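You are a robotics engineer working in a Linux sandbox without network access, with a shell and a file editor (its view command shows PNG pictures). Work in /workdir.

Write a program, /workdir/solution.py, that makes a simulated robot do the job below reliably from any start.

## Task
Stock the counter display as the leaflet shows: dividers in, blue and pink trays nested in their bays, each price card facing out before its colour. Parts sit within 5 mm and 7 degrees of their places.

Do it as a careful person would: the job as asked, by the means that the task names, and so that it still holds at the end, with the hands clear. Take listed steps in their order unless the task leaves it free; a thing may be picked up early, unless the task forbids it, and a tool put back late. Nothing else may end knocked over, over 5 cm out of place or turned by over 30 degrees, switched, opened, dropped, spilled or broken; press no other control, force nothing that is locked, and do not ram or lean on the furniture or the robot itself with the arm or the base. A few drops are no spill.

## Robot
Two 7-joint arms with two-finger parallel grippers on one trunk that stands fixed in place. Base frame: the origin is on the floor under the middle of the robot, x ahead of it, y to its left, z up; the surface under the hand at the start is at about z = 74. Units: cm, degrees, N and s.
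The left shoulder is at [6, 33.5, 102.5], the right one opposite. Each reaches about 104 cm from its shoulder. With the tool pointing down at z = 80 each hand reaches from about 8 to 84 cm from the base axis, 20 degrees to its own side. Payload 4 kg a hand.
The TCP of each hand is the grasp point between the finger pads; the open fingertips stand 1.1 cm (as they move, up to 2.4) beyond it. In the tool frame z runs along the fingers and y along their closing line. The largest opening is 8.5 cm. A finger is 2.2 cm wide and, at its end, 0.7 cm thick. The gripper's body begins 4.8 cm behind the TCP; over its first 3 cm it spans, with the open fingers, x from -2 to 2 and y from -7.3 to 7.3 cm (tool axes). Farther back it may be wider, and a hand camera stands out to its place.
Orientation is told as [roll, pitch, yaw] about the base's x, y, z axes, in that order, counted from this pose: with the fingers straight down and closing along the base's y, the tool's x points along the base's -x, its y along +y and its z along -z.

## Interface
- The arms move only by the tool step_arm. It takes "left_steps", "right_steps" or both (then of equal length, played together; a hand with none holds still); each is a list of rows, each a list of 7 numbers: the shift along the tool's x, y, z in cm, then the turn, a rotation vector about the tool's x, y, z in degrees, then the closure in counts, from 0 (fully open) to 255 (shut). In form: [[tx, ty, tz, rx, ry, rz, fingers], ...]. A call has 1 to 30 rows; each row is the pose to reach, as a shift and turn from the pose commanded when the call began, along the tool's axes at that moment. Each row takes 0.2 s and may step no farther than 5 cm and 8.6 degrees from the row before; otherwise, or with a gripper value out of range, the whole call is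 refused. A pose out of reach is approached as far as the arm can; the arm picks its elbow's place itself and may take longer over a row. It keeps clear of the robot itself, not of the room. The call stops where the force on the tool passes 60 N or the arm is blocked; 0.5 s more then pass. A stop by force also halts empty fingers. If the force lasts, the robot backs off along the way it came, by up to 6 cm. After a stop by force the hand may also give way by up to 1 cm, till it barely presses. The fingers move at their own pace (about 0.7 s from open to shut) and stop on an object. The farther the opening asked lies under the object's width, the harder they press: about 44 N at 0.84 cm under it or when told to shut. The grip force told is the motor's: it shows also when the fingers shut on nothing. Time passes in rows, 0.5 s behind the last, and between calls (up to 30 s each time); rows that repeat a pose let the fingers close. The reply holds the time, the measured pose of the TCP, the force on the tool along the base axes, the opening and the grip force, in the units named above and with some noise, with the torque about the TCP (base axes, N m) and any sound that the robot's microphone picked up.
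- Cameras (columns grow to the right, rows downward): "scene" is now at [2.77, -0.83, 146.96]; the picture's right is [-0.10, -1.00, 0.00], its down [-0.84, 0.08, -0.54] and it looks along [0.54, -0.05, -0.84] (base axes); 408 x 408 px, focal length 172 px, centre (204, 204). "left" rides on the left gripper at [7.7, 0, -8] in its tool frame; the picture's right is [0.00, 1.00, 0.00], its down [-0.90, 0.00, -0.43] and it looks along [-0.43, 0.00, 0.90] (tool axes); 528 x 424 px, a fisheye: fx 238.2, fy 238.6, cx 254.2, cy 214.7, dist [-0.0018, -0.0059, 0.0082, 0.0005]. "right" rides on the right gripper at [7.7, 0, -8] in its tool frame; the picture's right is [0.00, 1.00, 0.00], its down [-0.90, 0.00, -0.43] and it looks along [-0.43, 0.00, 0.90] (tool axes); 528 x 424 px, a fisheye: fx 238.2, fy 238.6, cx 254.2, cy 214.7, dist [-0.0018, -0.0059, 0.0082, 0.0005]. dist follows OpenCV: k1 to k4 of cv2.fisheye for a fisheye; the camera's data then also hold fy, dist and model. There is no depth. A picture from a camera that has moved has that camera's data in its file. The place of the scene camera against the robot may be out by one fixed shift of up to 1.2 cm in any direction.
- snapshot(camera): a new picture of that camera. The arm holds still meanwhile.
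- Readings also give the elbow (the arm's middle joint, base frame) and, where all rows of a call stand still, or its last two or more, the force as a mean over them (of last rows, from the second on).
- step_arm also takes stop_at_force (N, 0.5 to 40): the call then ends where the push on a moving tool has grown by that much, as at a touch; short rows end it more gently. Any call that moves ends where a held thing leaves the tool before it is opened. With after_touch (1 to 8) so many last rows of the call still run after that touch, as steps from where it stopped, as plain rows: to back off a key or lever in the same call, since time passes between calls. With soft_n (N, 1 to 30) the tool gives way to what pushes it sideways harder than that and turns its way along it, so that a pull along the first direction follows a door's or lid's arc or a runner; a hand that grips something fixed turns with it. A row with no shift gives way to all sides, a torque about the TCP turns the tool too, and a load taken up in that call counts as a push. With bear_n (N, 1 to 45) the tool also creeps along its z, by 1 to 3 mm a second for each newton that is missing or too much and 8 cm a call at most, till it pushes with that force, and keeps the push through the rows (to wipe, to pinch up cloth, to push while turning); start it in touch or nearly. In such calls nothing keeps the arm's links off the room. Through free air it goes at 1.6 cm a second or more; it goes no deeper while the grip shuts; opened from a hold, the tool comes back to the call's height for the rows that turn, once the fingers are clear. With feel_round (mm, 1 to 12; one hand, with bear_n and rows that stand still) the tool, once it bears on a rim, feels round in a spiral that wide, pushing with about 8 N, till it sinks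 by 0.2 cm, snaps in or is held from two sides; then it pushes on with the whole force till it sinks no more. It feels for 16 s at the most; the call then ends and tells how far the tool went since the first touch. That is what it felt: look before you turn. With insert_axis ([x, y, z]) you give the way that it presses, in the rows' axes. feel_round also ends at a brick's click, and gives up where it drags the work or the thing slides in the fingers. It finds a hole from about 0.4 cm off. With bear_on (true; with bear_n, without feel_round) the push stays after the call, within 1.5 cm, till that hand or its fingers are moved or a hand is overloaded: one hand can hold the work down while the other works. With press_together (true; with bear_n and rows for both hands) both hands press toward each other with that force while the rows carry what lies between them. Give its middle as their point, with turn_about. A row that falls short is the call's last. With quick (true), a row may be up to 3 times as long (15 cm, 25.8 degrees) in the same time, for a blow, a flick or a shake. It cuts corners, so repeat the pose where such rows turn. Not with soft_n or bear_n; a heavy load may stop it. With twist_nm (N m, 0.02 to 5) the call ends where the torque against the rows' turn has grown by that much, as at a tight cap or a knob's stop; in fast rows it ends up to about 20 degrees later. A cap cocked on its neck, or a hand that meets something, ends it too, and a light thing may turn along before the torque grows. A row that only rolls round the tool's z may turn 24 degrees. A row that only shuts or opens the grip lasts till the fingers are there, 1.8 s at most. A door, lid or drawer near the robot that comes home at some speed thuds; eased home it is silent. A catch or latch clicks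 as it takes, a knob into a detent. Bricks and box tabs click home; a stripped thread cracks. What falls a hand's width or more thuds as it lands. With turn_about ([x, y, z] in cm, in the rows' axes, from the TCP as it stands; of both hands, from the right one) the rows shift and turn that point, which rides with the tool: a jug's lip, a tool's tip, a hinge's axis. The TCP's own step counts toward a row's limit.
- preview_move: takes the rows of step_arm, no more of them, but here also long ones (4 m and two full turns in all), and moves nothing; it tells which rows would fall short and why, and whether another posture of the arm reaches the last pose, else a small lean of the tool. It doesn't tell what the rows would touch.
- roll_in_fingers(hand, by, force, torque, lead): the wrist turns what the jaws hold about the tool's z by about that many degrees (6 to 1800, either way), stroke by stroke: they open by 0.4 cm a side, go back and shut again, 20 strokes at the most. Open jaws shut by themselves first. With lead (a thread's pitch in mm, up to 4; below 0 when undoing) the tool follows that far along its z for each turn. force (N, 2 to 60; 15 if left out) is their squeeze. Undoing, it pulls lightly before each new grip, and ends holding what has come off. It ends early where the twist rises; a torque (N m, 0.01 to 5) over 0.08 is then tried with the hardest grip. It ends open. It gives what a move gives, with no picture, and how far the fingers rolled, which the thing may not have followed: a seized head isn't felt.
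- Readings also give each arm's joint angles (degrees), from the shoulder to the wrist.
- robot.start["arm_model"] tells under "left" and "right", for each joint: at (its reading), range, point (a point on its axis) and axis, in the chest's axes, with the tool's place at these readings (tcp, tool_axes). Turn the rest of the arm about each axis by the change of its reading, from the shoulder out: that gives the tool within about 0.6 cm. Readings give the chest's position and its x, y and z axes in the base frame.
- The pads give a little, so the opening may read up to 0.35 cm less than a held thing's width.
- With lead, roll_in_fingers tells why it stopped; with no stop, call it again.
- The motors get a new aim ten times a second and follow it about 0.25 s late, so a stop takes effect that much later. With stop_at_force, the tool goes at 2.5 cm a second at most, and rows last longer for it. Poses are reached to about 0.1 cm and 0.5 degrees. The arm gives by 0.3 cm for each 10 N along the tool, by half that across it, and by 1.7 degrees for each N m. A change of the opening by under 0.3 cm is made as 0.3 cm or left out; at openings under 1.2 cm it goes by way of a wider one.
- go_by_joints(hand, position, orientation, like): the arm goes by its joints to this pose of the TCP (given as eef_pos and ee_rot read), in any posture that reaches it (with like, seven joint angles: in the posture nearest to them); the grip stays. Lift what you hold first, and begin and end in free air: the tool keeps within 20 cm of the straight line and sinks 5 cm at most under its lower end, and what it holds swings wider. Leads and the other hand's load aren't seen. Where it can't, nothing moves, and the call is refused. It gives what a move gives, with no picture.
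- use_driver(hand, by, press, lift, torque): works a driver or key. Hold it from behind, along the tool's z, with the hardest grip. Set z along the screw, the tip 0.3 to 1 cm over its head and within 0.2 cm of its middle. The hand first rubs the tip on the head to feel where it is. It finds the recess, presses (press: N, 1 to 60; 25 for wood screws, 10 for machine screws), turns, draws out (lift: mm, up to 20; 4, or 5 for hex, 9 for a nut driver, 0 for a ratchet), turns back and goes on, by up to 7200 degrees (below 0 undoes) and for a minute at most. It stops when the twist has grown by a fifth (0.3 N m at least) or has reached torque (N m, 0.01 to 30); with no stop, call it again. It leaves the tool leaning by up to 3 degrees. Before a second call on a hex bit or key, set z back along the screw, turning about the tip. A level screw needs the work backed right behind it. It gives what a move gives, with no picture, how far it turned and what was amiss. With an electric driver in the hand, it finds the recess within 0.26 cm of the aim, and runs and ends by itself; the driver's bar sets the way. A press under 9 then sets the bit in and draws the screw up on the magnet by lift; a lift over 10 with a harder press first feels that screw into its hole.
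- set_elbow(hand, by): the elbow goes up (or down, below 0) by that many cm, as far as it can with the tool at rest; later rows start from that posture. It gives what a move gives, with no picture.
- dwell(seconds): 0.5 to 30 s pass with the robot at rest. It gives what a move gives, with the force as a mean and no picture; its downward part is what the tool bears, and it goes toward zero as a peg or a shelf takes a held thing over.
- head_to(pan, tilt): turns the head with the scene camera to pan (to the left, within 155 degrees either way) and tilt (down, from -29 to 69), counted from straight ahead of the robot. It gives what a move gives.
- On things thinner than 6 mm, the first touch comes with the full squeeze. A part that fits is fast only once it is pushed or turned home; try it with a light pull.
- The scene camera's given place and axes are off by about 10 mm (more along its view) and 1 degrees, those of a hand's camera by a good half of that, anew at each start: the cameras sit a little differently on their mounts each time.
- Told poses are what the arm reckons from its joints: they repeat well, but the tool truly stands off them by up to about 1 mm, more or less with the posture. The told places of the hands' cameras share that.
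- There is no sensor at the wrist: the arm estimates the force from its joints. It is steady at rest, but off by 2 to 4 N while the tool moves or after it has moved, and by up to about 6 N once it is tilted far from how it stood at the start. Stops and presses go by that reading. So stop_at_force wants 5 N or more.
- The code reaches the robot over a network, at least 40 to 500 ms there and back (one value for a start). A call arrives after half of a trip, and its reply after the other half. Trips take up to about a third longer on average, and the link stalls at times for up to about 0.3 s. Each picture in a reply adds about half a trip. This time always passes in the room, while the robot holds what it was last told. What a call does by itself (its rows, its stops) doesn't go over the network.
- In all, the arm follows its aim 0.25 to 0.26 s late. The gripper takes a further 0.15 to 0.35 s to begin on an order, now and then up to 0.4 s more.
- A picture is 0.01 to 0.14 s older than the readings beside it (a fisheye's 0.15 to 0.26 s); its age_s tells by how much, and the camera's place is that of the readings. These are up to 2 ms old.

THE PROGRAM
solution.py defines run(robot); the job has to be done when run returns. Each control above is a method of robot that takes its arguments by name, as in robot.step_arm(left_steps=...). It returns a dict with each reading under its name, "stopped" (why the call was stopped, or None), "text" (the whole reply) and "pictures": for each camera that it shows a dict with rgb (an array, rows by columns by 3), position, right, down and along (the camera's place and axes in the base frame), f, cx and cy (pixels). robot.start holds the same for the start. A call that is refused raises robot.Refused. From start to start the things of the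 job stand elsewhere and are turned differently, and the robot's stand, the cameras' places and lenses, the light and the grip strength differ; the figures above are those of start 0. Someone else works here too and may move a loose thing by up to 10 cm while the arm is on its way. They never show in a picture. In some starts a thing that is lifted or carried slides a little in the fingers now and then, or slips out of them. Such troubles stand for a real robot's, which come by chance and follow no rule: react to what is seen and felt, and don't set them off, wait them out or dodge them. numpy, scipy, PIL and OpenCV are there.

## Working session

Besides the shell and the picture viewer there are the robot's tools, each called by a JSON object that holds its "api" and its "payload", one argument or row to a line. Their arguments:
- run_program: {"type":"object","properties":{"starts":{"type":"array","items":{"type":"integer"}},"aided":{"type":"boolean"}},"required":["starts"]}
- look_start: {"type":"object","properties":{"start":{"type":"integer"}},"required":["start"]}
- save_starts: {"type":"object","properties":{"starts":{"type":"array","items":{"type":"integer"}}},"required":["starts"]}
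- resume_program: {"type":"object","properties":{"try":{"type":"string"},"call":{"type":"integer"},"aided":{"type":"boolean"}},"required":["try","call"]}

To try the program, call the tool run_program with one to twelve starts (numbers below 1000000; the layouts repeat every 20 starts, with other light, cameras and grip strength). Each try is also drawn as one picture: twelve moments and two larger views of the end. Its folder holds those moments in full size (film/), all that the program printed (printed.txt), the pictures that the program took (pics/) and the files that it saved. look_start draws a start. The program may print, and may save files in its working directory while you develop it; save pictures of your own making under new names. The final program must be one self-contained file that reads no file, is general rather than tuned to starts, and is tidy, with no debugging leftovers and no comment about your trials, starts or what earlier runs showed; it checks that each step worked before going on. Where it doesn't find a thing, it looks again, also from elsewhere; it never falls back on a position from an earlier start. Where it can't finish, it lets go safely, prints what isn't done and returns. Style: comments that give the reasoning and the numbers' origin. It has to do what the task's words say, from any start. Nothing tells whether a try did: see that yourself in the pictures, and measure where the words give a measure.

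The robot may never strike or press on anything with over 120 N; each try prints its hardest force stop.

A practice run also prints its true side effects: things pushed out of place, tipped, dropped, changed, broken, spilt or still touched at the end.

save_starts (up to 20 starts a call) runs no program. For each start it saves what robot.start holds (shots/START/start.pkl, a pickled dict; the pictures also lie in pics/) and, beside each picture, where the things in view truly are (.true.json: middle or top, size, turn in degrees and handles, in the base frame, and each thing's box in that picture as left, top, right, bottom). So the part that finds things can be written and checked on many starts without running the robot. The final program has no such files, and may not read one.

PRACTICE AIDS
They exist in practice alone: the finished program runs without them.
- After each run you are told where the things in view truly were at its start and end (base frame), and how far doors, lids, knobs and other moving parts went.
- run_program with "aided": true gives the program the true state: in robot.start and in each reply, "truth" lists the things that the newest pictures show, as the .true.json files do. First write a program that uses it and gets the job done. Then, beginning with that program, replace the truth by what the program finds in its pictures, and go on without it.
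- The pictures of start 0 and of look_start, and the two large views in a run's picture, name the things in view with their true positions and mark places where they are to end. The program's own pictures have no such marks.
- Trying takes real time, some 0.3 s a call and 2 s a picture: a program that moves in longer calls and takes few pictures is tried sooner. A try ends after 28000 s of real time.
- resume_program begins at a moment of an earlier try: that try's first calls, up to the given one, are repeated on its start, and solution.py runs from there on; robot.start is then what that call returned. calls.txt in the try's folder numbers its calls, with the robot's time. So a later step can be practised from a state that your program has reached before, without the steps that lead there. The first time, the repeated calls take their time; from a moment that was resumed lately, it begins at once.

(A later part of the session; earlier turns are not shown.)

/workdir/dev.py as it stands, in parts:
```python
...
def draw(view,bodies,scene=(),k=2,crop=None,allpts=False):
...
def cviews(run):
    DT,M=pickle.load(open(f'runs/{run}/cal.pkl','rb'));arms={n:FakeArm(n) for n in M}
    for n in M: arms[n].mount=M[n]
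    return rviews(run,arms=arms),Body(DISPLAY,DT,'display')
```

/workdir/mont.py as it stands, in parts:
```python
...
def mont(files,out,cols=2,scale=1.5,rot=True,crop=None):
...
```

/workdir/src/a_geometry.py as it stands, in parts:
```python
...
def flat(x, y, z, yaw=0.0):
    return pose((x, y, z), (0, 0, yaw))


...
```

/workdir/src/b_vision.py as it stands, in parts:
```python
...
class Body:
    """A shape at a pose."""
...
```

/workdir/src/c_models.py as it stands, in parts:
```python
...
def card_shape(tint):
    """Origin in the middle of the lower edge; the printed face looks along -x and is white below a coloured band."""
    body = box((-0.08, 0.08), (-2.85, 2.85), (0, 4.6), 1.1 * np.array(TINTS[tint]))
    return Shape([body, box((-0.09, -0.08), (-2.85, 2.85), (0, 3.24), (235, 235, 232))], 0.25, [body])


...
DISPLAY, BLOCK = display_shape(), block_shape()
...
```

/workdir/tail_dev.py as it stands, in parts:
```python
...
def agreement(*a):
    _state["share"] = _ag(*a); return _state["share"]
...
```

```bash
cd /workdir && cat src/e_arm.py src/f_room.py src/g_parts.py
```

```text
# ---------------------------------------------------------------- arms

class Trouble(Exception):
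    """A step did not go as planned."""


class NoWay(Trouble):
    """No path to a pose is both clear and within reach; nothing has moved."""


# The hand camera's told place in the tool frame; it looks 25.5 degrees toward the fingers.
CAMERA = pose((7.7, 0, -8)) @ pose(turn=(0, -25.5, 0)) @ pose(turn=(0, 0, 90))
UPPER_ARM, FOREARM, WRIST = 42.1, 31.4, 31.0       # link lengths from the arm model; WRIST is joint 6 to the TCP
SPAN = 72.8                                        # shoulder to wrist, a little short of the straight arm's 73.5


def tool_pose(xyz, yaw, lean=0.0):
    """Tool pose with the fingers down, turned by yaw, then leant so that the camera looks farther ahead."""
    return flat(*xyz, yaw) @ pose(turn=(0, -lean, 0)) @ DOWN


def aimed(target, distance, yaw, lean):
    """Tool pose that puts the target on the camera's axis at this distance."""
    T = tool_pose((0, 0, 0), yaw, lean)
    return shifted(T, np.asarray(target) - apply(T @ CAMERA, (0, 0, distance)))


def yaw_and_tilt(T):
    """Splits the tool's orientation into a turn about the vertical and a tilt in the turned axes."""
    axis = np.cross([0, 0, -1], T[:3, 2])
    tilt = unit(axis) * np.degrees(np.arctan2(norm(axis), -T[2, 2]))
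    yaw = heading(pose(turn=-tilt) @ T @ DOWN)
    return yaw, apply(flat(0, 0, 0, -yaw), tilt)


def line(start, goal, step=3.5, long_way=False):
    """Rows along a straight line, eased at both ends. A held thing that is level at both ends stays level."""
    (yaw0, tilt0), (yaw1, tilt1) = yaw_and_tilt(start), yaw_and_tilt(goal)
    turn, shift = wrap(yaw1 - yaw0), goal[:3, 3] - start[:3, 3]
    if long_way:
        turn -= np.copysign(360, turn)
    rows = int(np.ceil(1.3 * max(norm(shift) / step, (abs(turn) + norm(tilt1 - tilt0)) / 8.0, 0.1)))
    t = np.arange(1, rows + 1)[:, None] / rows
    t -= 0.28 * np.sin(2 * np.pi * t) / (2 * np.pi)
    path = np.tile(np.eye(4), (rows, 1, 1))
    path[:, :3, 3] = start[:3, 3] + t * shift
    path[:, :3, :3] = (Rotation.from_rotvec((yaw0 + t * turn) * [0, 0, 1], degrees=True)
                       * Rotation.from_rotvec(tilt0 + t * (tilt1 - tilt0), degrees=True)).as_matrix()
    return path @ DOWN


def hand_spheres(opening):
    """Rows of x, y, z and radius that cover the hand in the tool frame, from the fingertips up to the wrist."""
    inner, tip = opening / 2, np.interp(opening, (0, 4, 8.5), (2.4, 2.2, 1.1))
    finger = [(x, inner + r, tip - back, r) for x in (-0.7, 0.7) for back, r in ((0.35, 0.4), (1.3, 0.65), (2.8, 0.65))]
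    side = np.array([*finger, (0, inner + 2.1, tip - 4.9, 1.3), (0, 5.6, -6.6, 1.5), (5, 2.5, -15.5, 3)])
    middle = [(8.3, 0, -9.7, 2.4), (-4.2, 0, -9.9, 2.8), (0, 0, -9, 4), *((0, 0, -z, 4.8) for z in (14, 20, 26, WRIST))]
    return np.vstack([side, side * [1, -1, 1, 1], middle])


class Arm:
    def __init__(self, robot, name):
        self.robot, self.name = robot, name
        self.side = 1 if name == "left" else -1
        self.shoulder = np.array([6.0, 33.5 * self.side, 102.5])
        self.mount = np.eye(4)      # the camera's true place against its told one
        self.asked = 8.5            # the opening sent with each row
        self.read(robot.start)
        self.sent = self.tool       # the pose last commanded, which the rows count from

    def read(self, reply):
        self.tool = pose(reply[self.name + "_eef_pos"])
        self.tool[:3, :3] = Rotation.from_euler("xyz", reply[self.name + "_ee_rot"], degrees=True).as_matrix()
        self.tool = self.tool @ DOWN
        self.opening = reply[self.name + "_opening"]
        self.force = np.array(reply[self.name + "_contact_force"])
        self.joints = np.array(reply[self.name + "_joint angles"])
        self.reply = reply

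    def posture(self, poses):
        """Wrist, elbow and joints 6 and 7 for these tool poses. The arm keeps its elbow as high as it goes."""
        wrist = poses[:, :3, 3] - WRIST * poses[:, :3, 2]
        span = norm(wrist - self.shoulder, axis=1, keepdims=True)
        along = (wrist - self.shoulder) / span
        rise = np.arccos(np.clip((span ** 2 + UPPER_ARM ** 2 - FOREARM ** 2) / (2 * UPPER_ARM * span), -1, 1))
        elbow = self.shoulder + UPPER_ARM * (np.cos(rise) * along + np.sin(rise) * unit([0, 0, 1] - along[:, 2:] * along))
        x, y, z = np.einsum("nij,ni->jn", poses[:, :3, :3], wrist - elbow)
        return wrist, elbow, np.degrees(np.arctan2(np.hypot(x, y), z)), np.degrees(np.arctan2(-self.side * y, x))

    def slack(self, poses, onward=False):
        """How far the poses stay from the arm's limits, in cm of stretch or in steps of 5 degrees; below 0 is too far.

        Joint 4 folds to 145 degrees (a span of 25 cm), joint 6 ends at 117 and joint 7 at 175 either way. A path
        that leads onward from the present pose winds joint 7 on from its reading.
        """
        wrist, _, joint6, joint7 = self.posture(np.asarray(poses))
        span, joint7, end = norm(wrist - self.shoulder, axis=1), np.unwrap(joint7, period=360), 168
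        if onward:
            joint7 += 360 * np.round((self.joints[6] - joint7[0]) / 360)
            end = max(180, abs(joint7[0]) + 10)         # a swing of the elbow gives it some 20 degrees more
        return min(SPAN - span.max(), span.min() - 27, (113 - joint6.max()) / 5, (joint6.min() - 12) / 5,
                   (end - abs(joint7).max()) / 5)

    def drawn_in(self, T, slack=1.0):
        """T, moved toward the shoulder on its level if it is out of reach."""
        out = T[:3, 3] - WRIST * T[:3, 2] - self.shoulder
        excess = max(0.0, norm(out[:2]) - np.sqrt((SPAN - slack) ** 2 - out[2] ** 2))
        return shifted(T, -excess * unit(out * [1, 1, 0]))

    def spheres(self, poses, opening):
        """Centres (poses x spheres x 3) and radii of spheres that cover the hand and the forearm."""
        hand = hand_spheres(opening)
        wrist, elbow = self.posture(poses)[:2]
        forearm = wrist[:, None] + np.linspace(0.2, 1, 5)[:, None] * (elbow - wrist)[:, None]
        return np.hstack([carried(poses, hand[:, :3]), forearm]), np.r_[hand[:, 3], [5.5] * 5]

    def play(self, poses, hold=0, **options):
        """Runs through tool poses, 30 to a call. False if the arm was stopped or fell short."""
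        poses = [*poses, *[poses[-1]] * hold]
        closure = float(np.interp(self.asked, (0, 0.8, 1.9, 5.2, 8.5), (255, 230, 200, 100, 0)))        # as measured
        for first in range(0, len(poses), 30):
            batch = poses[first:first + 30]
            rows = [[*map(float, six(inv(self.sent) @ T)), closure] for T in batch]
            reply = self.robot.step_arm(**{self.name + "_steps": rows}, **options)
            self.read(reply)
            if reply["stopped"] or "out of reach" in reply["text"]:
                self.sent = self.tool
                return False
            # The pose reached scatters by 0.7 mm and 0.3 degrees about the commanded one, so small misses count in part.
            miss = six(inv(batch[-1]) @ self.tool)
            self.sent = batch[-1] @ pose(0.3 * miss[:3], 0.3 * miss[3:]) if norm(miss[:3]) < 0.25 else self.tool
        return True

    def move(self, goal, step=3.5, hold=0, **options):
        return self.play(line(self.sent, goal, step), hold, **options)

    def grip(self, opening):
        self.asked = opening
        self.play([self.sent], hold=3)

    def gripper(self):
        return Body(gripper_shape(self.opening), self.tool)

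    def look(self):
        view = View(self.robot.snapshot(camera=self.name)["pictures"][self.name], self)
        view.hiding = [self.gripper()]
        return view


# ---------------------------------------------------------------- paths that keep clear

class Room:
    """The two arms and the things known to be on the table."""

    def __init__(self, robot):
        self.arms = [Arm(robot, "left"), Arm(robot, "right")]
        self.table = 74.0           # refined once the display has been measured
        self.bodies = []

    def other(self, arm):
        return self.arms[arm is self.arms[0]]

    def gaps(self, points, radii, ignore=()):
        """For each pose's spheres, the least distance to the table and the things on it."""
        gap = points[..., 2] - self.table
        for body in self.bodies:
            if body not in ignore:
                local = apply(inv(body.T), points)
                for hull in body.shape.hulls:
                    gap = np.minimum(gap, (local @ hull.planes[:, :3].T + hull.planes[:, 3]).max(-1))
        return (gap - radii).min(1)

    def hand_gaps(self, arm, poses, opening, ignore=()):
        return self.gaps(*arm.spheres(np.asarray(poses), opening), ignore)

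    def arm_gaps(self, arm, poses, other_pose):
        """For each pose, the distance between the two arms, less 2 cm for elbows that swing."""
        points, radii = arm.spheres(np.asarray(poses), 3.0)
        others, other_radii = self.other(arm).spheres(other_pose[None], 8.5)
        return (norm(points[:, :, None] - others[0], axis=-1) - radii[:, None] - other_radii).min((1, 2)) - 2

    def route(self, arm, goal, load=None, margin=2.0):
        """The lowest way up, across and down to the goal that keeps the margin; less only close to tight ends."""
        start, opening = arm.sent, max(arm.opening, arm.asked)
        held = [] if load is None else [load]

        def room_at(poses):
            gaps = np.minimum(self.hand_gaps(arm, poses, opening, held), self.arm_gaps(arm, poses, self.other(arm).tool))
            for body in held:
                gaps = np.minimum(gaps, self.gaps(carried(poses @ inv(arm.tool) @ body.T, body.shape.outline), 0, held))
            return gaps

        def raised(T, height):
            return arm.drawn_in(shifted(T, (0, 0, height - T[2, 3]))) if height > T[2, 3] else T

        ends, low = room_at(np.array([start, goal])), min(start[2, 3], goal[2, 3])
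        for rise, detour, long_way in itertools.product((0, 2, 4, 6, 9, 12, 16, 22, 30), (0, 14, 28), (False, True)):
            above = raised(start, low + rise), raised(goal, low + rise)

            def rows(step):
                across = line(*above, step, long_way)
                share = norm(across[:, :2, 3] - above[0][:2, 3], axis=1) / (norm((above[1] - above[0])[:2, 3]) + 1e-6)
                across[:, 0, 3] -= detour * share * (1 - share) * 4         # a bow toward the robot
                legs = [line(start, above[0], step)] * (above[0] is not start) + [across]
                return np.vstack(legs + [line(above[1], goal, step)] * (above[1] is not goal))

            fine = rows(1.5)
            if arm.slack([start, *fine], onward=True) < min(0, arm.slack([start], onward=True)):
                continue
            near = [gap - 0.2 + 0.4 * norm(fine[:, :3, 3] - T[:3, 3], axis=1) for gap, T in zip(ends, (start, goal))]
            if (room_at(fine) > np.minimum(margin, np.minimum(*near))).all():
                return rows(1.5 if detour else 3.5)
        raise NoWay("no clear way for the %s hand" % arm.name)

    def travel(self, arm, goal, load=None):
        """Moves along a clear route and rests for two rows, since a picture is up to 0.26 s old."""
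        grasp = None if load is None else inv(arm.tool) @ load.T
        done = arm.play(self.route(arm, goal, load), hold=2)
        if load is not None:
            load.T = arm.tool @ grasp
        if not done:
            raise Trouble("the %s hand did not get through: %s" % (arm.name, arm.reply["stopped"]))


# ---------------------------------------------------------------- the three kinds of parts

class Kind:
    """What a kind of part looks like and how it is handled.

    patches     what the search by colour looks for
    stands      height of its origin over the table as it waits
    play        how far it may stand from where it was last seen (3 x cm, 3 x degrees, in its own axes)
    opening     of the fingers, to come down over it and to let go
    mouth       how far over its seat it enters what guides it
    drop        how far it may slide home by itself, where the fingers have no room to take it all the way
    """


class Divider(Kind):
    name, opening, mouth, drop, stands = "divider", 1.8, RAIL - DECK, 0.0, 0.0
    turns, yaws, play = (0, 180), range(0, 180, 3), (0.8, 0.4, 0.04, 0.2, 0.1, 2)

    def __init__(self):
        self.shape, self.patches = divider_shape(), [("grey", 4.7, 9, 0.3), ("grey", 0.2, 7.5, 0.9)]

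    def grasps(self):
        """(cost, the part's shift as the fingers shut, tool pose in its frame): by its faces, 3 cm deep."""
        return [(abs(shift) / 3 + abs(lean) / 15, np.eye(4), flat(0, 0, 0, side) @ tool_pose((shift, 0, 4.4), 0, lean))
                for side in (0, 180) for shift in (0, -3, 3, -6, 6) for lean in (0, -15, 15, -30, 30)]


class Tray(Kind):
    opening, mouth, drop, stands = 2.0, 5.0, 2.0, 0.0
    turns, yaws, play = (0, 180), range(0, 180, 4), (0.6, 0.6, 0.04, 0.2, 0.2, 3)

    def __init__(self, tint):
        self.name, self.shape, self.patches = tint + " tray", tray_shape(tint), [(tint, 3.6, 7.7, 5.2)]

    def grasps(self):
        """By the middle of a short wall, along its slope, 1.6 cm deep. The bays leave no room beside the long walls."""
        wall = pose((-7.65, 0, 3.55), (0, -28, 0))
        return [(abs(lean) / 12, np.eye(4), flat(0, 0, 0, end) @ wall @ tool_pose((0, 0, 0.8), side, lean))
                for end in (0, 180) for side in (-90, 90) for lean in (0, -10, 10, -20, 20, -32, 32)]


class Card(Kind):
    opening, mouth, drop, stands = 1.5, RAIL - CHANNEL_FLOOR, 1.4, 0.8
    turns, yaws, play = (0,), range(0, 180, 6), (0.4, 0.5, 0.05, 0.3, 3, 3)

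    def __init__(self, tint):
        self.name, self.shape, self.patches = tint + " card", card_shape(tint), [(tint, 5.0, 0.25, 2.8)]

    def grasps(self):
        """By its faces, 1.4 cm deep. Its slot lets it tip by some 8 degrees, which helps at the end of the reach."""
        return [(abs(lean) / 15 + abs(tip) / 2, pose((0, 0, 0.6), (0, tip, 0)) @ pose((0, 0, -0.6)),
                 tool_pose((0, 0, 5.6), side, lean))
                for side in (-90, 90) for lean in (0, -15, 15, -30, 30) for tip in (0, -4, 4, -7, 7, -10, 10, -13, 13)]


class Part(Body):
    def __init__(self, kind, T):
        super().__init__(kind.shape, T, kind.name)
        self.kind, self.place = kind, None


class Place:
    """Where a part belongs, in the display's frame."""

    def __init__(self, kind, seat):
        self.kind, self.seat = kind, seat


def leaflet_steps():
    """The places in the leaflet's order: three dividers, blue and pink trays by turns (four and three), two cards."""
    divider, trays = Divider(), {tint: Tray(tint) for tint in BAYS}
    return [*(Place(divider, flat(0, y, DECK)) for y in SLOTS),
            *(Place(trays[tint], flat(0, BAYS[tint], DECK + k // 2 * NEST))
              for k, tint in zip(range(7), itertools.cycle(BAYS))),
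            *(Place(Card(tint), flat(CHANNEL_X, y, CHANNEL_FLOOR)) for tint, y in BAYS.items())]
```

```bash
cd /workdir && cat src/h_survey.py src/i_job.py src/z_run.py tail_dev.py
```

```text
# ---------------------------------------------------------------- looking at the table

STEADY = [0.04] * 3 + [0.05] * 3        # scatter of a hand camera's pose from one posture to the next
OVERVIEWS = [((30, 16, 90), (55, 42, 35), (62, 30, 160), (32, 45, 180)),        # x, y and yaw for the left hand
             ((45, 10, 200), (68, 18, 120), (45, 55, 90), (28, 32, 40))]
HIGH = 108.0                            # the hands pass over everything here; the leaflet's top is at 100.5


def steady(views):
    return [Free(STEADY, [view]) for view in views]


class Survey(Room):
    """Finds the things and keeps track of them."""

    def __init__(self, robot):
        super().__init__(robot)
        self.places = leaflet_steps()
        self.display = None

    def parts(self, kind=None):
        return [body for body in self.bodies if isinstance(body, Part) and kind in (None, body.kind)]

    def missing(self, kind):
        return sum(place.kind is kind for place in self.places) - len(self.parts(kind))

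    def look(self, arm):
        view = arm.look()
        view.hiding = [each.gripper() for each in self.arms]
        return view

    def look_from(self, arm, poses):
        """Pictures from those of the poses that the arm has a clear way to."""
        views = []
        for T in poses:
            try:
                self.travel(arm, arm.drawn_in(T, 2))
                views.append(self.look(arm))
            except NoWay:
                continue
        return views

    def rest(self, arm):
        self.travel(arm, tool_pose((32, 45 * arm.side, HIGH), 120 * arm.side))

    def overview(self, stops):
        views = []
        for arm in self.arms:
            arm.asked = 8.5
            views += self.look_from(arm, [tool_pose((x, y * arm.side, HIGH), yaw * arm.side) for x, y, yaw in stops])
        return views

    def close_ups(self, point, distance=30, turns=(-75, 75, 180)):
        """Pictures of a spot from three sides, by the nearer hand."""
        arm = min(self.arms, key=lambda each: norm(point - each.shoulder))
        self.rest(self.other(arm))
        arm.asked = 8.5
        outward = np.degrees(np.arctan2(*(point - arm.shoulder)[1::-1]))
        return self.look_from(arm, [aimed(point, distance, outward + turn, 0) for turn in turns])

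    def calibrate(self, views, reaches):
        """Finds the display's pose and the true mounts of both hand cameras (up to 1.5 cm off) in one fit."""
        mounts = [Free([0.6] * 3 + [0.7] * 3, [view for view in views if view.arm is arm]) for arm in self.arms]
        for arm, mount in zip(self.arms, mounts):
            mount.value = six(arm.mount)
        stand = Free((1.5, 1.5, 0.1, 0.01, 0.01, 4), [self.display])
        stand.value[2] = self.display.T[2, 3] - self.table
        fit(views, [self.display], [], [*mounts, stand, *steady(views)], reaches)
        for arm, mount in zip(self.arms, mounts):
            arm.mount = pose(mount.value[:3], mount.value[3:])
        for view in views:
            view.T = view.told @ view.arm.mount
        return agreement(views, self.display, [])[0] > 0.55

    def find_display(self):
        """Finds the display from above, then pictures it from all sides for the calibration. Returns all views."""
        views = []
        for stops in OVERVIEWS:
            views += self.overview(stops)
            for _, T in candidates(views, [("grey", DECK, 9.8, 14.5)], self.table, range(-88, 89, 4))[:1]:
                self.display = Body(DISPLAY, T, "display")
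                if self.calibrate(views, (12, 6, 3)):
                    self.bodies = [self.display]
            if self.bodies:
                break
        else:
            raise Trouble("the display was not found")
        # Turning about the fingers shows the camera's offset across them, a leaning view the offset along them.
        x, y, z = self.display.T[:3, 3]
        for arm in self.arms:
            views += self.look_from(arm, [aimed((x - 3, y, z + 3), 34, 270 * arm.side, 33),
                                          *(tool_pose((x - 2, y, z + 18), yaw * arm.side) for yaw in (290, 200, 110, 20))])
            self.rest(arm)
        if not self.calibrate(views, (8, 4, 3)):
            raise Trouble("the cameras could not be calibrated")
        self.table = self.display.T[2, 3]
        return views

    def find_fixtures(self, views):
        """The leaflet and the carton stand behind the display; they only have to be kept clear of."""
        behind, yaws = ((self.display.T[0, 3] + 12, TABLE_AREA[0][1]), TABLE_AREA[1]), range(-20, 21, 2)
        for _, T in candidates(views, [("any", 0.3, 4, 21)], self.table, yaws, behind, ((0, 1), (0, -1), (-1, 0)))[:1]:
            leaflet = Body(LEAFLET, T, "leaflet")
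            fit(views, [leaflet], self.bodies, [Free((1, 1, 0.01, 0.01, 0.01, 3), [leaflet])], (8, 4))
            self.bodies.append(leaflet)
        top = [("any", 0.3, 7, 9.5), ("wood", 11, 7, 9.5)]
        for _, T in candidates(views, top, self.table, yaws[::2], behind, ((0, 1), (-1, 0)))[:1]:
            self.bodies.append(Body(CARTON, T, "carton"))

    def refit(self, body, views, play, reaches=(8, 4, 3)):
        """Fits one body to the views. Returns the share of its edges that they confirm."""
        fit(views, [body], self.bodies, [Free(play, [body]), *steady(views)], reaches)
        for view in views:
            view.T = view.told @ view.arm.mount
        return agreement(views, body, self.bodies)[0]

    def vacant(self, point):
        return self.gaps(np.array([[point]]), 0)[0] > 0

    def find(self, kind, views, area=TABLE_AREA):
        """Adds the parts of this kind that the views show and that are not known yet."""
        for _, T in candidates(views, kind.patches, self.table, kind.yaws, area)[:8]:
            T = shifted(T, (0, 0, kind.stands))
            if self.missing(kind) and self.vacant(apply(T, (0, 0, 3))):
                near = sorted(views, key=lambda view: norm(view.T[:3, 3] - T[:3, 3]))[:8]
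                guesses = [Part(kind, T @ flat(0, 0, 0, turn)) for turn in (0, 180) if turn not in kind.turns[1:]]
                shares = [self.refit(guess, near, kind.play) for guess in guesses]
                if max(shares) > 0.45:
                    self.bodies.append(guesses[int(np.argmax(shares))])

    def find_cards(self, views):
        """The cards are too small to be found from high up, so their wooden block is sought and pictured closely."""
        kinds = [place.kind for place in self.places if isinstance(place.kind, Card) and self.missing(place.kind)]
        spots = [T for _, T in candidates(views, [("wood", 2, 3.8, 3.8)], self.table, range(-45, 45, 6))]
        self.bodies = [body for body in self.bodies if body.shape is not BLOCK]
        for T in [T for T in spots if self.vacant(apply(T, (0, 0, 1)))][:3]:
            close = self.close_ups(apply(T, (0, 0, 3)), 25)
            blocks = [Body(BLOCK, T @ flat(0, 0, 0, turn), "block") for turn in (0, 90)]
            shares = [self.refit(block, close, (1, 1, 0.03, 0.05, 0.05, 6), (12, 6, 3)) for block in blocks]
            if max(shares) > 0.2:
                self.bodies.append(blocks[int(np.argmax(shares))])
                for kind in kinds:
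                    self.find(kind, close, [(c - 8, c + 8) for c in T[:2, 3]])
                return

    def find_all(self, views):
        """Looks for every part that is not known, and again from other places if some are still missing."""
        kinds = list(dict.fromkeys(place.kind for place in self.places))
        for stops in (None, *OVERVIEWS[::-1]):
            if stops and any(self.missing(kind) for kind in kinds):
                views = self.overview(stops)
            for kind in kinds[:-2]:
                if self.missing(kind):
                    self.find(kind, views)
            if any(self.missing(kind) for kind in kinds[-2:]):
                self.find_cards(views)


# ---------------------------------------------------------------- the job

SLIDE = (0.8, 0.05, 0.8, 1.5, 6, 0.7)       # how a pinched part may lie off its grasp, in tool axes
CARRY = 7.0                                 # a carried part passes this far over the table: 2 cm over any loose thing


def raised(T, height):
    return shifted(T, (0, 0, height))


class Job(Survey):

    def seat(self, place, part):
        """The part's pose in its place, the way round that is nearest to how it stands."""
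        seats = [self.display.T @ place.seat @ flat(0, 0, 0, turn) for turn in place.kind.turns]
        return max(seats, key=lambda T: T[:3, 0] @ part.T[:3, 0])

    def release_height(self, arm, part, tool):
        """How far over `tool` the open fingers have to stay to keep 2 mm from the things round the part's seat."""
        heights = np.arange(0, part.kind.drop + 0.05, 0.1)
        clear = self.hand_gaps(arm, [raised(tool, h) for h in heights], part.kind.opening, [part]) > 0.2
        return heights[clear.argmax()] if clear.any() else None

    def choose(self, place, tried):
        """The part, arm and grasp with the most room and reach to spare, both where it waits and at the place."""
        kind, options = place.kind, []
        for part, arm in itertools.product(self.parts(kind), self.arms):
            if part.place:
                continue
            for number, (cost, give, grasp) in enumerate(kind.grasps()):
                at = part.T @ give @ grasp
                picking = [at, at @ pose((0, 0, -7)), part.T @ give @ pose((0, 0, CARRY)) @ grasp]
                for turn in kind.turns:
                    goal = self.display.T @ place.seat @ flat(0, 0, 0, turn) @ grasp
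                    slack = min(arm.slack(picking), arm.slack([goal, raised(goal, CARRY)]))
                    if slack > 0 and goal[:3, 2] @ self.display.T[:3, 0] > -0.1:    # not leaning in from the header
                        spent = cost + 3 / (slack + 1) + norm(at[:3, 3] - arm.shoulder) / 25
                        options.append((spent + 2 * tried.count((part, arm, number)), part, arm, number, picking, goal))
        best = None
        for cost, part, arm, number, picking, goal in sorted(options, key=lambda option: option[0]):
            if best and cost > best[0]:
                break
            gap = self.hand_gaps(arm, [*line(picking[0], picking[1], 2), picking[0]], kind.opening, [part]).min()
            if gap > 0.15 and self.release_height(arm, part, goal) is not None:
                cost += 2 / (gap + 0.3)
                if not best or cost < best[0]:
                    best = (cost, part, arm, number, goal)
        if not best:
            raise Trouble("no %s can be taken" % kind.name)
        return best[1:]

    def watch(self, helper, place, goal):
        """Posts the free hand beside the place: the holding hand's camera sees a divider or card only edge-on."""
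        target = apply(self.display.T @ place.seat, (0, 0, 4))
        helper.asked = 8.5
        for distance, turn, lean in itertools.product((30, 36), (50, 70) if isinstance(place.kind, Card) else (85, 65), (33, 20)):
            T = helper.drawn_in(aimed(target, distance, heading(self.display.T) - turn * helper.side, lean), 2)
            if helper.slack([T]) > 0 and self.arm_gaps(self.other(helper), [goal, raised(goal, CARRY)], T).min() > 2.5:
                try:
                    return self.travel(helper, T)
                except NoWay:
                    continue
        raise NoWay("no post for the %s hand to watch from" % helper.name)

    def holds(self, arm):
        """The fingers read 0.17 cm on a card, 0.26 on a divider, 0.4 on a tray's rim and 0 on nothing."""
        return arm.asked == 0 and 0.07 < arm.opening < 0.8

    def pick(self, arm, part, number):
        """Looks at the part from just above, takes it and lifts it."""
        kind = part.kind
        _, give, grasp = kind.grasps()[number]
        arm.asked = kind.opening + 2.5 * abs(give[0, 2]) * 2
        self.travel(arm, part.T @ give @ grasp @ pose((0, 0, -7)))
        before = part.T
        if self.refit(part, [self.look(arm)], kind.play) < 0.45:
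            self.bodies.remove(part)
            raise Trouble("the %s is not where it was" % part.name)
        at = part.T @ give @ grasp
        arm.move(at @ pose((0, 0, -4)))
        if not arm.move(at, 0.8, hold=1, stop_at_force=7):
            raise Trouble("the fingers met something over the " + part.name)
        arm.grip(0)
        if not self.holds(arm):
            raise Trouble("the fingers missed the " + part.name)
        self.held = arm, part
        part.T = arm.tool @ inv(grasp)
        self.shift_part(arm, part, part.T @ pose((0, 0, CARRY - (part.T[2, 3] - self.table))), 2.0)

    def shift_part(self, arm, part, goal, step=1.0, **options):
        """Moves the held part straight to a pose. False if the arm was stopped."""
        grasp = inv(part.T) @ arm.tool
        done = arm.move(goal @ grasp, step, hold=2, **options)
        part.T = arm.tool @ inv(grasp)
        if not self.holds(arm):
            raise Trouble("the %s slipped out of the fingers" % part.name)
        return done

    def measure_held(self, arm, part, helper):
        """Fits the held part and the display to the same pictures, so that the arm's own errors drop out."""
        views = [self.look(each) for each in (arm, helper) if each]
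        fixed = [self.display, *(each for each in self.parts() if each.place)]
        frames = [self.display.T] * len(fixed)
        unknowns = [Free(SLIDE, [part], [arm.tool]), Free((0.1, 0.1, 0.05, 0.02, 0.02, 0.15), fixed, frames),
                    *(Free([0.1] * 6, [view]) for view in views[1:])]
        fit(views, [part, self.display], self.bodies, unknowns, (14, 7, 4, 3))
        if agreement(views, part, self.bodies)[0] < 0.35:
            raise Trouble("the %s is not seen in the fingers" % part.name)

    def insert(self, arm, part, place, goal, helper):
        """Brings the held part over its place, lines it up by sight and lowers it with a guard on the force."""
        kind = part.kind
        self.travel(arm, raised(goal, max(kind.mouth + 2, CARRY - place.seat[2, 3])), part)
        for height in (kind.mouth + 2, kind.mouth + 0.8, kind.mouth + 0.8, kind.mouth + 0.8, kind.mouth + 0.8):
            self.shift_part(arm, part, raised(self.seat(place, part), height))
            self.measure_held(arm, part, helper)
            off = six(inv(raised(self.seat(place, part), height)) @ part.T)
            if norm(off[:3]) > 0.35 or norm(off[3:]) > 3 or (height > kind.mouth + 1 and helper):
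                continue
            seat = self.seat(place, part)
            short = self.release_height(arm, part, seat @ inv(part.T) @ arm.tool)
            if short is None:
                break
            self.shift_part(arm, part, raised(seat, kind.mouth + 0.4))
            self.shift_part(arm, part, raised(seat, short or -0.15), 0.35, stop_at_force=6)
            if part.T[2, 3] - seat[2, 3] < short + 0.4:
                return
        raise Trouble("the %s does not go into its place" % part.name)

    def let_go(self, arm, part):
        arm.grip(part.kind.opening)
        self.held = None
        arm.move(arm.sent @ pose((0, 0, -7)), 2.0, hold=2)

    def miss(self, part, place):
        """How far the part is from its place: cm at its middle, and degrees."""
        off = inv(self.seat(place, part)) @ part.T
        middle = part.shape.outline.mean(0)
        return norm(apply(off, middle) - middle), norm(six(off)[3:])

    def fill(self, place, tried):
        part, arm, number, goal = self.choose(place, tried)
        tried.append((part, arm, number))
        helper = None if isinstance(place.kind, Tray) else self.other(arm)
        if self.arm_gaps(arm, [part.T @ place.kind.grasps()[number][2], goal], self.other(arm).tool).min() < 8 or not helper:
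            self.rest(self.other(arm))
        self.pick(arm, part, number)
        if helper:
            self.watch(helper, place, goal)
        self.insert(arm, part, place, goal, helper)
        self.let_go(arm, part)
        part.T = self.seat(place, part)
        share = self.refit(part, [self.look(each) for each in (arm, helper) if each], (0.4, 0.4, 0.3, 3, 3, 3))
        shift, turn = self.miss(part, place)
        if share < 0.4 or shift > 0.45 or turn > 6:
            raise Trouble("the %s does not sit right" % part.name)
        part.place = place


def run(robot):
    job = Job(robot)
    views = job.find_display()
    job.find_fixtures(views)
    job.find_all(views)
    for place in job.places:
        job.fill(place, [])
    for arm in job.arms:
        job.rest(arm)


# ---- development logging
import functools, time as _time, pickle as _pickle
np.set_printoptions(precision=2, suppress=True, linewidth=200)
_log = open("log.txt", "w"); _state = dict(calls=0, t=0, depth=0, truth=[])
def log(*a): print("%3d %5.0f " % (_state["calls"], _state["t"]) + "  " * _state["depth"], *a, file=_log, flush=True)
def _fmt(x):
    if isinstance(x, Body): return "%s%s" % (x.name, six(x.T))
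    if isinstance(x, Arm): return x.name
    if isinstance(x, Place): return "place%s" % x.seat[:3, 3]
    if isinstance(x, Kind): return x.name
    if isinstance(x, np.ndarray): return str(six(x)[:3]) if x.shape == (4, 4) else str(x)
    if isinstance(x, (list, tuple)): return "[%d]" % len(x) if len(x) > 5 or any(isinstance(v, View) for v in x) else "(" + ", ".join(map(_fmt, x)) + ")"
    if isinstance(x, float): return "%.2f" % x
    return str(x)
def _wrap(cls, name, after=None, before=False):
    f = getattr(cls, name)
    @functools.wraps(f)
    def g(self, *a, **k):
        if before: log(name, *map(_fmt, a))
        _state["depth"] += 1
        try: r = f(self, *a, **k)
        except Exception as e:
            _state["depth"] -= 1; log(name, "RAISED", repr(e)); raise
        _state["depth"] -= 1
        if after: after(self, r, *a, **k)
        return r
    setattr(cls, name, g)
class _Robot:
    def __init__(s, r): s._r = r; s.start = r.start; s.Refused = r.Refused
    def __getattr__(s, n):
        f = getattr(s._r, n)
        def g(**k):
            r = f(**k); _state["calls"] += 1; _state["t"] = r.get("time", _state["t"])
            if r.get("truth"): _state["truth"] = r["truth"]
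            odd = [l for l in r["text"].split("\n") if any(w in l for w in ("sound", "heard", "thud", "reach", "short"))]
            if r["stopped"] or odd: log("!!", r["stopped"], odd)
            return r
        return g
def _true(body):
    c = apply(body.T, (body.shape.outline.min(0) + body.shape.outline.max(0)) / 2)
    T = [t for t in _state["truth"] if body.name.split()[-1] in t["name"]]
    if not T: return ""
    t = min(T, key=lambda t: norm(c - t["centre"])); return "true-est %s yaw %s tilt %s" % (np.array(t["centre"]) - c, t["yaw"], t["tilt"])
_wrap(Survey, "refit", lambda s, r, b, v, *a: log("refit", _fmt(b), len(v), "share %.2f" % r, _true(b)))
_wrap(Survey, "calibrate", lambda s, r, *a: (log("calibrate", r, _fmt(s.display), [six(x.mount) for x in s.arms]), _pickle.dump((s.display.T, {x.name: x.mount for x in s.arms}), open("cal.pkl", "wb"))))
_wrap(Job, "choose", lambda s, r, *a: log("choose", _fmt(r)))
_wrap(Job, "fill", lambda s, r, p, *a: log("filled", [s.miss(b, p) for b in s.parts() if b.place is p]), before=True)
_wrap(Job, "shift_part", lambda s, r, arm, part, goal, *a, **k: log("shift", r, "off", six(inv(goal) @ part.T), "z %.2f" % (part.T[2, 3] - s.table), "F", arm.force, "open", arm.opening, "j", arm.joints[3:]))
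_mh = Job.measure_held
def _measure(s, arm, part, helper, *a):
    T0, D0 = part.T, s.display.T
    try: return _mh(s, arm, part, helper, *a)
    finally: log("held: slide", six(inv(arm.tool) @ part.T @ inv(T0) @ arm.tool), "display", six(inv(D0) @ s.display.T)[[0, 1, 2, 5]], "share %.2f" % _state["share"][0], _state["share"][1], _true(part))
Job.measure_held = _measure
_ag = agreement
def agreement(*a):
    _state["share"] = _ag(*a); return _state["share"]
_run = run
def run(robot):
    t = _time.process_time()
    try: _run(_Robot(robot))
    finally: log("cpu", _time.process_time() - t)
```

```bash
cd /workdir && cat dev.py; cat truth.py; cat mont.py; ls runs runs/009_start1 | head -60
```

```text
import glob,json,pickle,time
for f in sorted(glob.glob('src/[a-y]_*.py')): exec(compile(open(f).read(),f,'exec'))
import off
from mont import mont
np.set_printoptions(precision=3,suppress=True,linewidth=170)
class FakeArm:
    def __init__(s,name): s.name=name;s.mount=np.eye(4)
def draw(view,bodies,scene=(),k=2,crop=None,allpts=False):
    im=cv2.resize(view.rgb[...,::-1].astype('u1'),None,fx=k,fy=k,interpolation=cv2.INTER_CUBIC)
    for b in bodies:
        m=Matches(view,b,[*bodies,*scene],3);ok=m.agreeing()
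        for p,o in zip(view.project(m.points),ok):
            q=((p+0.5)*k-0.5);cv2.circle(im,(int(q[0]*16),int(q[1]*16)),18,(0,255,0) if o else (0,0,255),-1,cv2.LINE_AA,4)
    if crop is not None:
        c=(view.project(np.array(crop[0],float))*k).astype(int);h=crop[1]
        im=cv2.copyMakeBorder(im,h,h,h,h,0);c=np.clip(c,0,np.array(im.shape[1::-1])-2*h);im=im[c[1]:c[1]+2*h,c[0]:c[0]+2*h]
    return im
from truth import truth
def rviews(run,pat='*_[lr]*.png',skip0=True,arms=None):
    arms=arms or {n:FakeArm(n) for n in('left','right')};V=[]
    for f in sorted(glob.glob(f'runs/{run}/pics/{pat}')):
        if skip0 and '/000_' in f: continue
        v=View(off.load(f),arms['left' if 'left' in f else 'right']);v.file=f
        v.hiding=[Body(gripper_shape(8.5),v.told@inv(CAMERA))];V.append(v)
    return V
def show(C): print('   ',' | '.join('%.2f (%.1f %.1f %.0f)'%(s,T[0,3],T[1,3],heading(T)) for s,T in C))
def cviews(run):
    DT,M=pickle.load(open(f'runs/{run}/cal.pkl','rb'));arms={n:FakeArm(n) for n in M}
    for n in M: arms[n].mount=M[n]
    return rviews(run,arms=arms),Body(DISPLAY,DT,'display')
import json,glob
def truth(s,d=None):
    T={}
    for c in ['scene','left','right']:
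        j=json.load(open(f'shots/{s}/pics/000_{c}.true.json'))
        for t in j['things']:
            T[(t['name'],tuple(t['centre']))]=t
    return sorted(T.values(),key=lambda t:t['name'])
if __name__=='__main__':
    for s in range(20):
        print('---',s)
        for t in truth(s):
            print('  ',t['name'],t['centre'],t['size'],t['yaw'],t['tilt'],{k:v for k,v in t.items() if k not in('name','centre','size','yaw','tilt','box')})
import sys,cv2,numpy as np
def mont(files,out,cols=2,scale=1.5,rot=True,crop=None):
    ims=[]
    for f in files:
        i=cv2.imread(f) if isinstance(f,str) else f
        if crop: i=i[crop[1]:crop[3],crop[0]:crop[2]]
        if rot: i=np.ascontiguousarray(i[::-1,::-1])
        ims.append(cv2.resize(i,None,fx=scale,fy=scale,interpolation=cv2.INTER_CUBIC))
    h=max(i.shape[0] for i in ims);w=max(i.shape[1] for i in ims)
    ims=[cv2.copyMakeBorder(i,0,h-i.shape[0],0,w-i.shape[1],0) for i in ims]
    while len(ims)%cols: ims.append(ims[0]*0)
    cv2.imwrite(out,np.vstack([np.hstack(ims[k:k+cols]) for k in range(0,len(ims),cols)]))
runs:
002_start1
003_start1
004_start1
005_start1
006_start1
007_start0
007_start13
007_start17
007_start19
008_start0
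008_start13
008_start19
008_start7
008_start9
009_start1

runs/009_start1:
cal.pkl
calls.txt
film
film.png
log.txt
pics
printed.txt
solution.py
```

```bash
cd /workdir && tail -32 runs/009_start1/log.txt | cut -c1-220; tail -15 runs/009_start1/calls.txt | cut -c1-200; ls runs/009_start1/pics | tail -12; ls runs/009_start1/film
```

```text
146   351  filled [(np.float64(0.1469819014021937), np.float64(1.1342436137266274))]
146   351  fill place[0.  6.4 2.8] ()
146   351    choose (blue tray[49.53 31.21 73.97  0.02  0.06 13.82], left, 21, [50.03 -5.57 81.09])
150   364    refit blue tray[49.52 31.2  73.98 -0.04  0.08 13.81] 1 share 0.99 true-est [-0.03 -0.    0.07] yaw 104.0 tilt 0
154   372    shift True off [ 0.01  0.04 -0.02  0.   -0.1  -0.1 ] z 6.98 F [ 0.2 -0.4 -2.3] open 0.4 j [ 52.  -14.9  97.7 -93.8]
157   382    shift True off [ 0.03  0.01  0.01  0.3  -0.22  0.16] z 9.86 F [-0.3 -1.1  0.1] open 0.4 j [94.5 54.6 44.8 -2.9]
158   382    held: slide [ 0.18  0.01  0.   -1.97 -0.67  0.1 ] display [-0.04  0.02 -0.03  0.04] share 0.75 115 true-est [-0.03  0.    0.09] yaw -90.0 tilt 2
159   384    shift True off [ 0.03 -0.04 -0.02 -0.22  0.01 -0.14] z 8.21 F [-0.9 -1.1 -0.1] open 0.4 j [97.8 59.7 41.1 -9.2]
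160   389      !! stopped in row 19 (left hand): the force on the tool changed by as much as was asked; the commanded pose now lies on the row's line, as far along as the tool got []
160   389    shift False off [ 0.01  0.02  0.53 -0.32 -0.09 -0.14] z 3.75 F [-0.2 -1.   1.7] open 0.4 j [ 99.3  65.1  36.5 -16.3]
161   392    shift True off [ 0.01 -0.04  0.01  0.28  0.31 -0.14] z 8.63 F [ 0.3 -0.2 -1.5] open 0.4 j [98.3 59.8 40.5 -9.6]
162   392    held: slide [ 0.07 -0.02  0.03  0.07 -0.13 -0.17] display [ 0.02 -0.02  0.   -0.01] share 0.78 124 true-est [-0.03  0.05  0.04] yaw -90.0 tilt 1
163   394    shift True off [ 0.02 -0.03  0.04  0.25  0.38  0.09] z 8.27 F [ 0.1  0.8 -0.7] open 0.4 j [ 98.5  60.2  40.1 -10.1]
164   398      !! stopped in row 19 (left hand): the force on the tool changed by as much as was asked; the commanded pose now lies on the row's line, as far along as the tool got []
164   398    shift False off [ 0.01  0.03  0.53  0.15 -0.12  0.18] z 3.76 F [-0.9 -0.7  2.2] open 0.4 j [ 99.6  64.8  35.8 -16.2]
165   401    shift True off [ 0.02 -0.08 -0.07  0.15 -0.12  0.18] z 8.56 F [-0.2 -0.9  0.8] open 0.4 j [97.9 58.7 40.7 -8.3]
166   401    held: slide [-0.02 -0.03 -0.03 -0.02  0.1  -0.01] display [ 0.02 -0.    0.01 -0.02] share 0.81 128 true-est [-0.03  0.09  0.07] yaw -90.0 tilt 1
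167   402    shift True off [-0.03 -0.04  0.02  0.04  0.16 -0.14] z 8.26 F [ 0.5 -0.5 -0.2] open 0.4 j [98.1 59.6 40.2 -9. ]
168   407      !! stopped in row 19 (left hand): the force on the tool changed by as much as was asked; the commanded pose now lies on the row's line, as far along as the tool got []
168   407    shift False off [-0.07 -0.    0.58  0.04  0.16 -0.14] z 3.82 F [ 0.6 -0.8  1.2] open 0.4 j [ 99.8  65.1  35.5 -16.3]
169   410    shift True off [ 0.01  0.03  0.06  0.04  0.16 -0.24] z 8.70 F [ 0.3 -0.8 -0.6] open 0.4 j [97.9 58.8 40.6 -8.3]
170   410    held: slide [ 0.01  0.03 -0.02 -0.14 -0.09  0.01] display [-0.03 -0.02 -0.02 -0.01] share 0.78 122 true-est [-0.    0.02  0.09] yaw -91.0 tilt 1
171   411    shift True off [ 0.01  0.    0.01 -0.04  0.02 -0.2 ] z 8.23 F [-0.8 -1.2  1. ] open 0.4 j [98.1 59.3 40.1 -8.9]
172   416      !! stopped in row 20 (left hand): the force on the tool changed by as much as was asked; the commanded pose now lies on the row's line, as far along as the tool got []
172   416    shift False off [ 0.05  0.07  0.6   0.06  0.12 -0.1 ] z 3.82 F [2.  0.5 1.6] open 0.4 j [100.   65.1  35.1 -16.7]
173   419    shift True off [-0.02  0.01 -0.    0.06  0.22 -0.1 ] z 8.62 F [-1.6  0.1 -1.7] open 0.4 j [98.1 58.9 40.1 -8.6]
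174   419    held: slide [ 0.01 -0.01  0.01 -0.03 -0.   -0.04] display [ 0.   -0.01  0.02  0.01] share 0.79 125 true-est [-0.06  0.02  0.06] yaw -91.0 tilt 1
175   421    shift True off [-0.04  0.05 -0.    0.08  0.09 -0.08] z 8.24 F [-1.4 -0.3 -0.8] open 0.4 j [98.2 59.3 39.7 -9.1]
176   425      !! stopped in row 19 (left hand): the force on the tool changed by as much as was asked; the commanded pose now lies on the row's line, as far along as the tool got []
176   425    shift False off [ 0.03  0.02  0.57  0.08  0.09 -0.08] z 3.81 F [0.3 0.1 2.8] open 0.4 j [100.   64.8  34.9 -16.5]
176   425  fill RAISED Trouble('the blue tray does not go into its place')
176   425  cpu 21.391230294
162 391.9 s snapshot
163 393.5 s step_arm
164 398.1 s step_arm
165 400.7 s step_arm
166 400.9 s snapshot
167 402.5 s step_arm
168 407.0 s step_arm
169 409.6 s step_arm
170 409.8 s snapshot
171 411.4 s step_arm
172 416.2 s step_arm
173 418.7 s step_arm
174 418.9 s snapshot
175 420.6 s step_arm
176 425.1 s step_arm
182_left.json
182_left.png
191_left.json
191_left.png
196_left.json
196_left.png
200_left.json
200_left.png
205_left.json
205_left.png
209_left.json
209_left.png
00_0s.png
01_22s.png
02_60s.png
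03_79s.png
04_116s.png
05_137s.png
06_171s.png
07_202s.png
08_246s.png
09_293s.png
10_365s.png
11_425s.png
```

View /workdir/runs/009_start1/film.png

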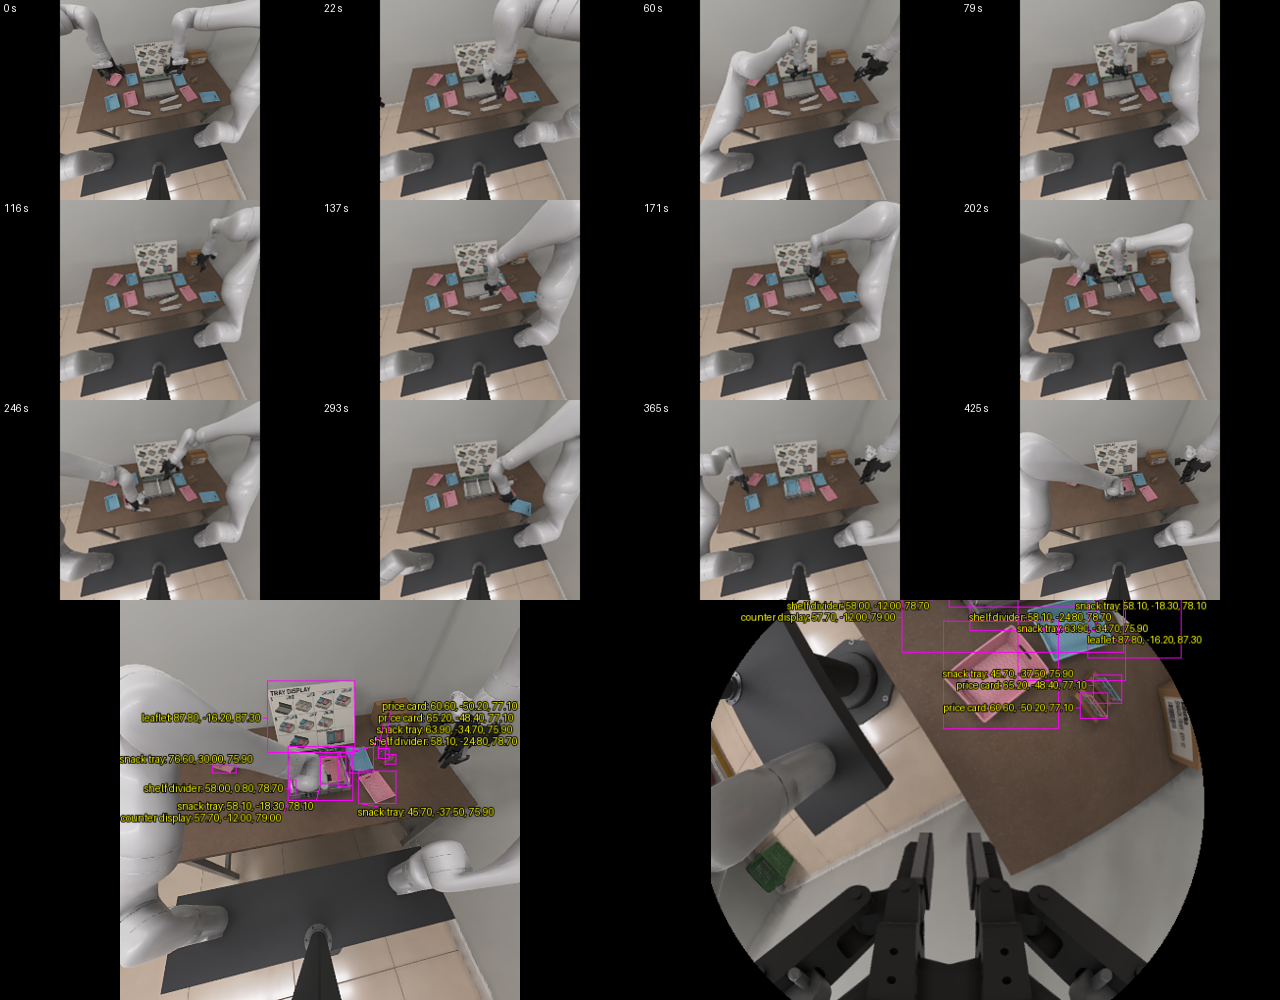

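```bash
cd /workdir && grep -n "block\|card" runs/009_start1/log.txt | cut -c1-200; ls runs/009_start1/pics | tr '\n' ' ' | sed 's/[0-9]*_[a-z]*.json//g' | cut -c1-900; grep -n snapshot runs/009_start1/calls.txt | head -30 | tr '\n' ' '
```

```text
13: 46   123  refit block[ 62.76 -48.31  73.98   0.     0.   -49.45] 3 share 0.12 true-est [ 0.14 -0.99  0.02] yaw -68.0 tilt 0
14: 46   123  refit block[ 63.26 -48.35  73.98  -0.    -0.    37.97] 3 share 0.21 true-est [-0.36 -0.95  0.02] yaw -68.0 tilt 0
15: 46   123  refit blue card[ 65.15 -48.36  74.79  -0.04   0.55  21.62] 3 share 0.74 true-est [ 0.03 -0.04  0.01] yaw -68.0 tilt 0
16: 46   123  refit blue card[  65.12  -48.38   74.79   -1.41   -0.14 -158.35] 3 share 0.69 true-est [ 0.04 -0.03  0.01] yaw -68.0 tilt 0
17: 46   123  refit pink card[ 60.59 -50.21  74.8    0.18  -0.81  21.76] 3 share 0.73 true-est [ 0.04  0.02 -0.  ] yaw -68.0 tilt 0
18: 46   123  refit pink card[  60.56  -50.22   74.8     0.55    0.12 -158.22] 3 share 0.55 true-est [ 0.05  0.03 -0.  ] yaw -68.0 tilt 0
59:118   279    !! stopped in row 2 (right hand): the arm was blocked; the commanded pose is now the measured one []
 000_left.png  000_right.png  000_scene.png  002_left.png  005_left.png  008_left.png  010_left.png  013_right.png  015_right.png  018_right.png  020_right.png  023_left.png  025_left.png  028_left.png  030_left.png  033_left.png  038_right.png  040_right.png  043_right.png  045_right.png  048_right.png  053_right.png  057_right.png  060_right.png  062_right.png  074_right.png  075_left.png  078_right.png  079_left.png  085_right.png  086_left.png  091_right.png  104_right.png  105_left.png  107_right.png  108_left.png  114_right.png  115_left.png  120_left.png  130_left.png  131_right.png  133_left.png  134_right.png  140_left.png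  141_right.png  145_right.png  154_right.png  160_right.png  163_left.png  172_left.png  178_left.png  182_left.png  191_left.png  196_left.png  200_left.png  205_left.png  209_left.png 
2:2 4.3 s snapshot 4:4 8.5 s snapshot 6:6 14.1 s snapshot 8:8 18.2 s snapshot 10:10 22.6 s snapshot 12:12 26.9 s snapshot 14:14 32.5 s snapshot 16:16 36.5 s snapshot 18:18 43.6 s snapshot 20:20 46.8 s snapshot 22:22 51.2 s snapshot 24:24 55.7 s snapshot 26:26 60.1 s snapshot 29:29 71.4 s snapshot 31:31 74.8 s snapshot 33:33 79.2 s snapshot 35:35 83.7 s snapshot 37:37 88.1 s snapshot 41:41 109.2 s snapshot 44:44 118.3 s snapshot 46:46 123.4 s snapshot 48:48 129.0 s snapshot 57:57 150.9 s snapshot 58:58 151.2 s snapshot 60:60 153.5 s snapshot 61:61 153.8 s snapshot 66:66 162.3 s snapshot 67:67 162.6 s snapshot 71:71 175.3 s snapshot 81:81 204.0 s snapshot 
```

```bash
cd /workdir && cat > t15.py <<'E'
from dev import *
V,D=cviews('009_start1')
close=[v for v in V if any(k in v.file for k in('053_','057_','060_'))]
b=Body(BLOCK,flat(62.9,-49.3,73.98,22),'block')
cards=[Body(card_shape('blue'),flat(65.15,-48.36,74.79,21.6)),Body(card_shape('pink'),flat(60.59,-50.21,74.8,21.7))]
ims=[draw(v,[b],cards,k=4,crop=((62.9,-49.3,76),200)) for v in close]
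ims+=[draw(v,[],cards,k=4,crop=((62.9,-49.3,76),200)) for v in close]
mont(ims,'v/a.png',3,1,False)
print(agreement(close,b,cards))
E
python3 t15.py
```

```text
(np.float64(0.8301886792452831), 396)
```

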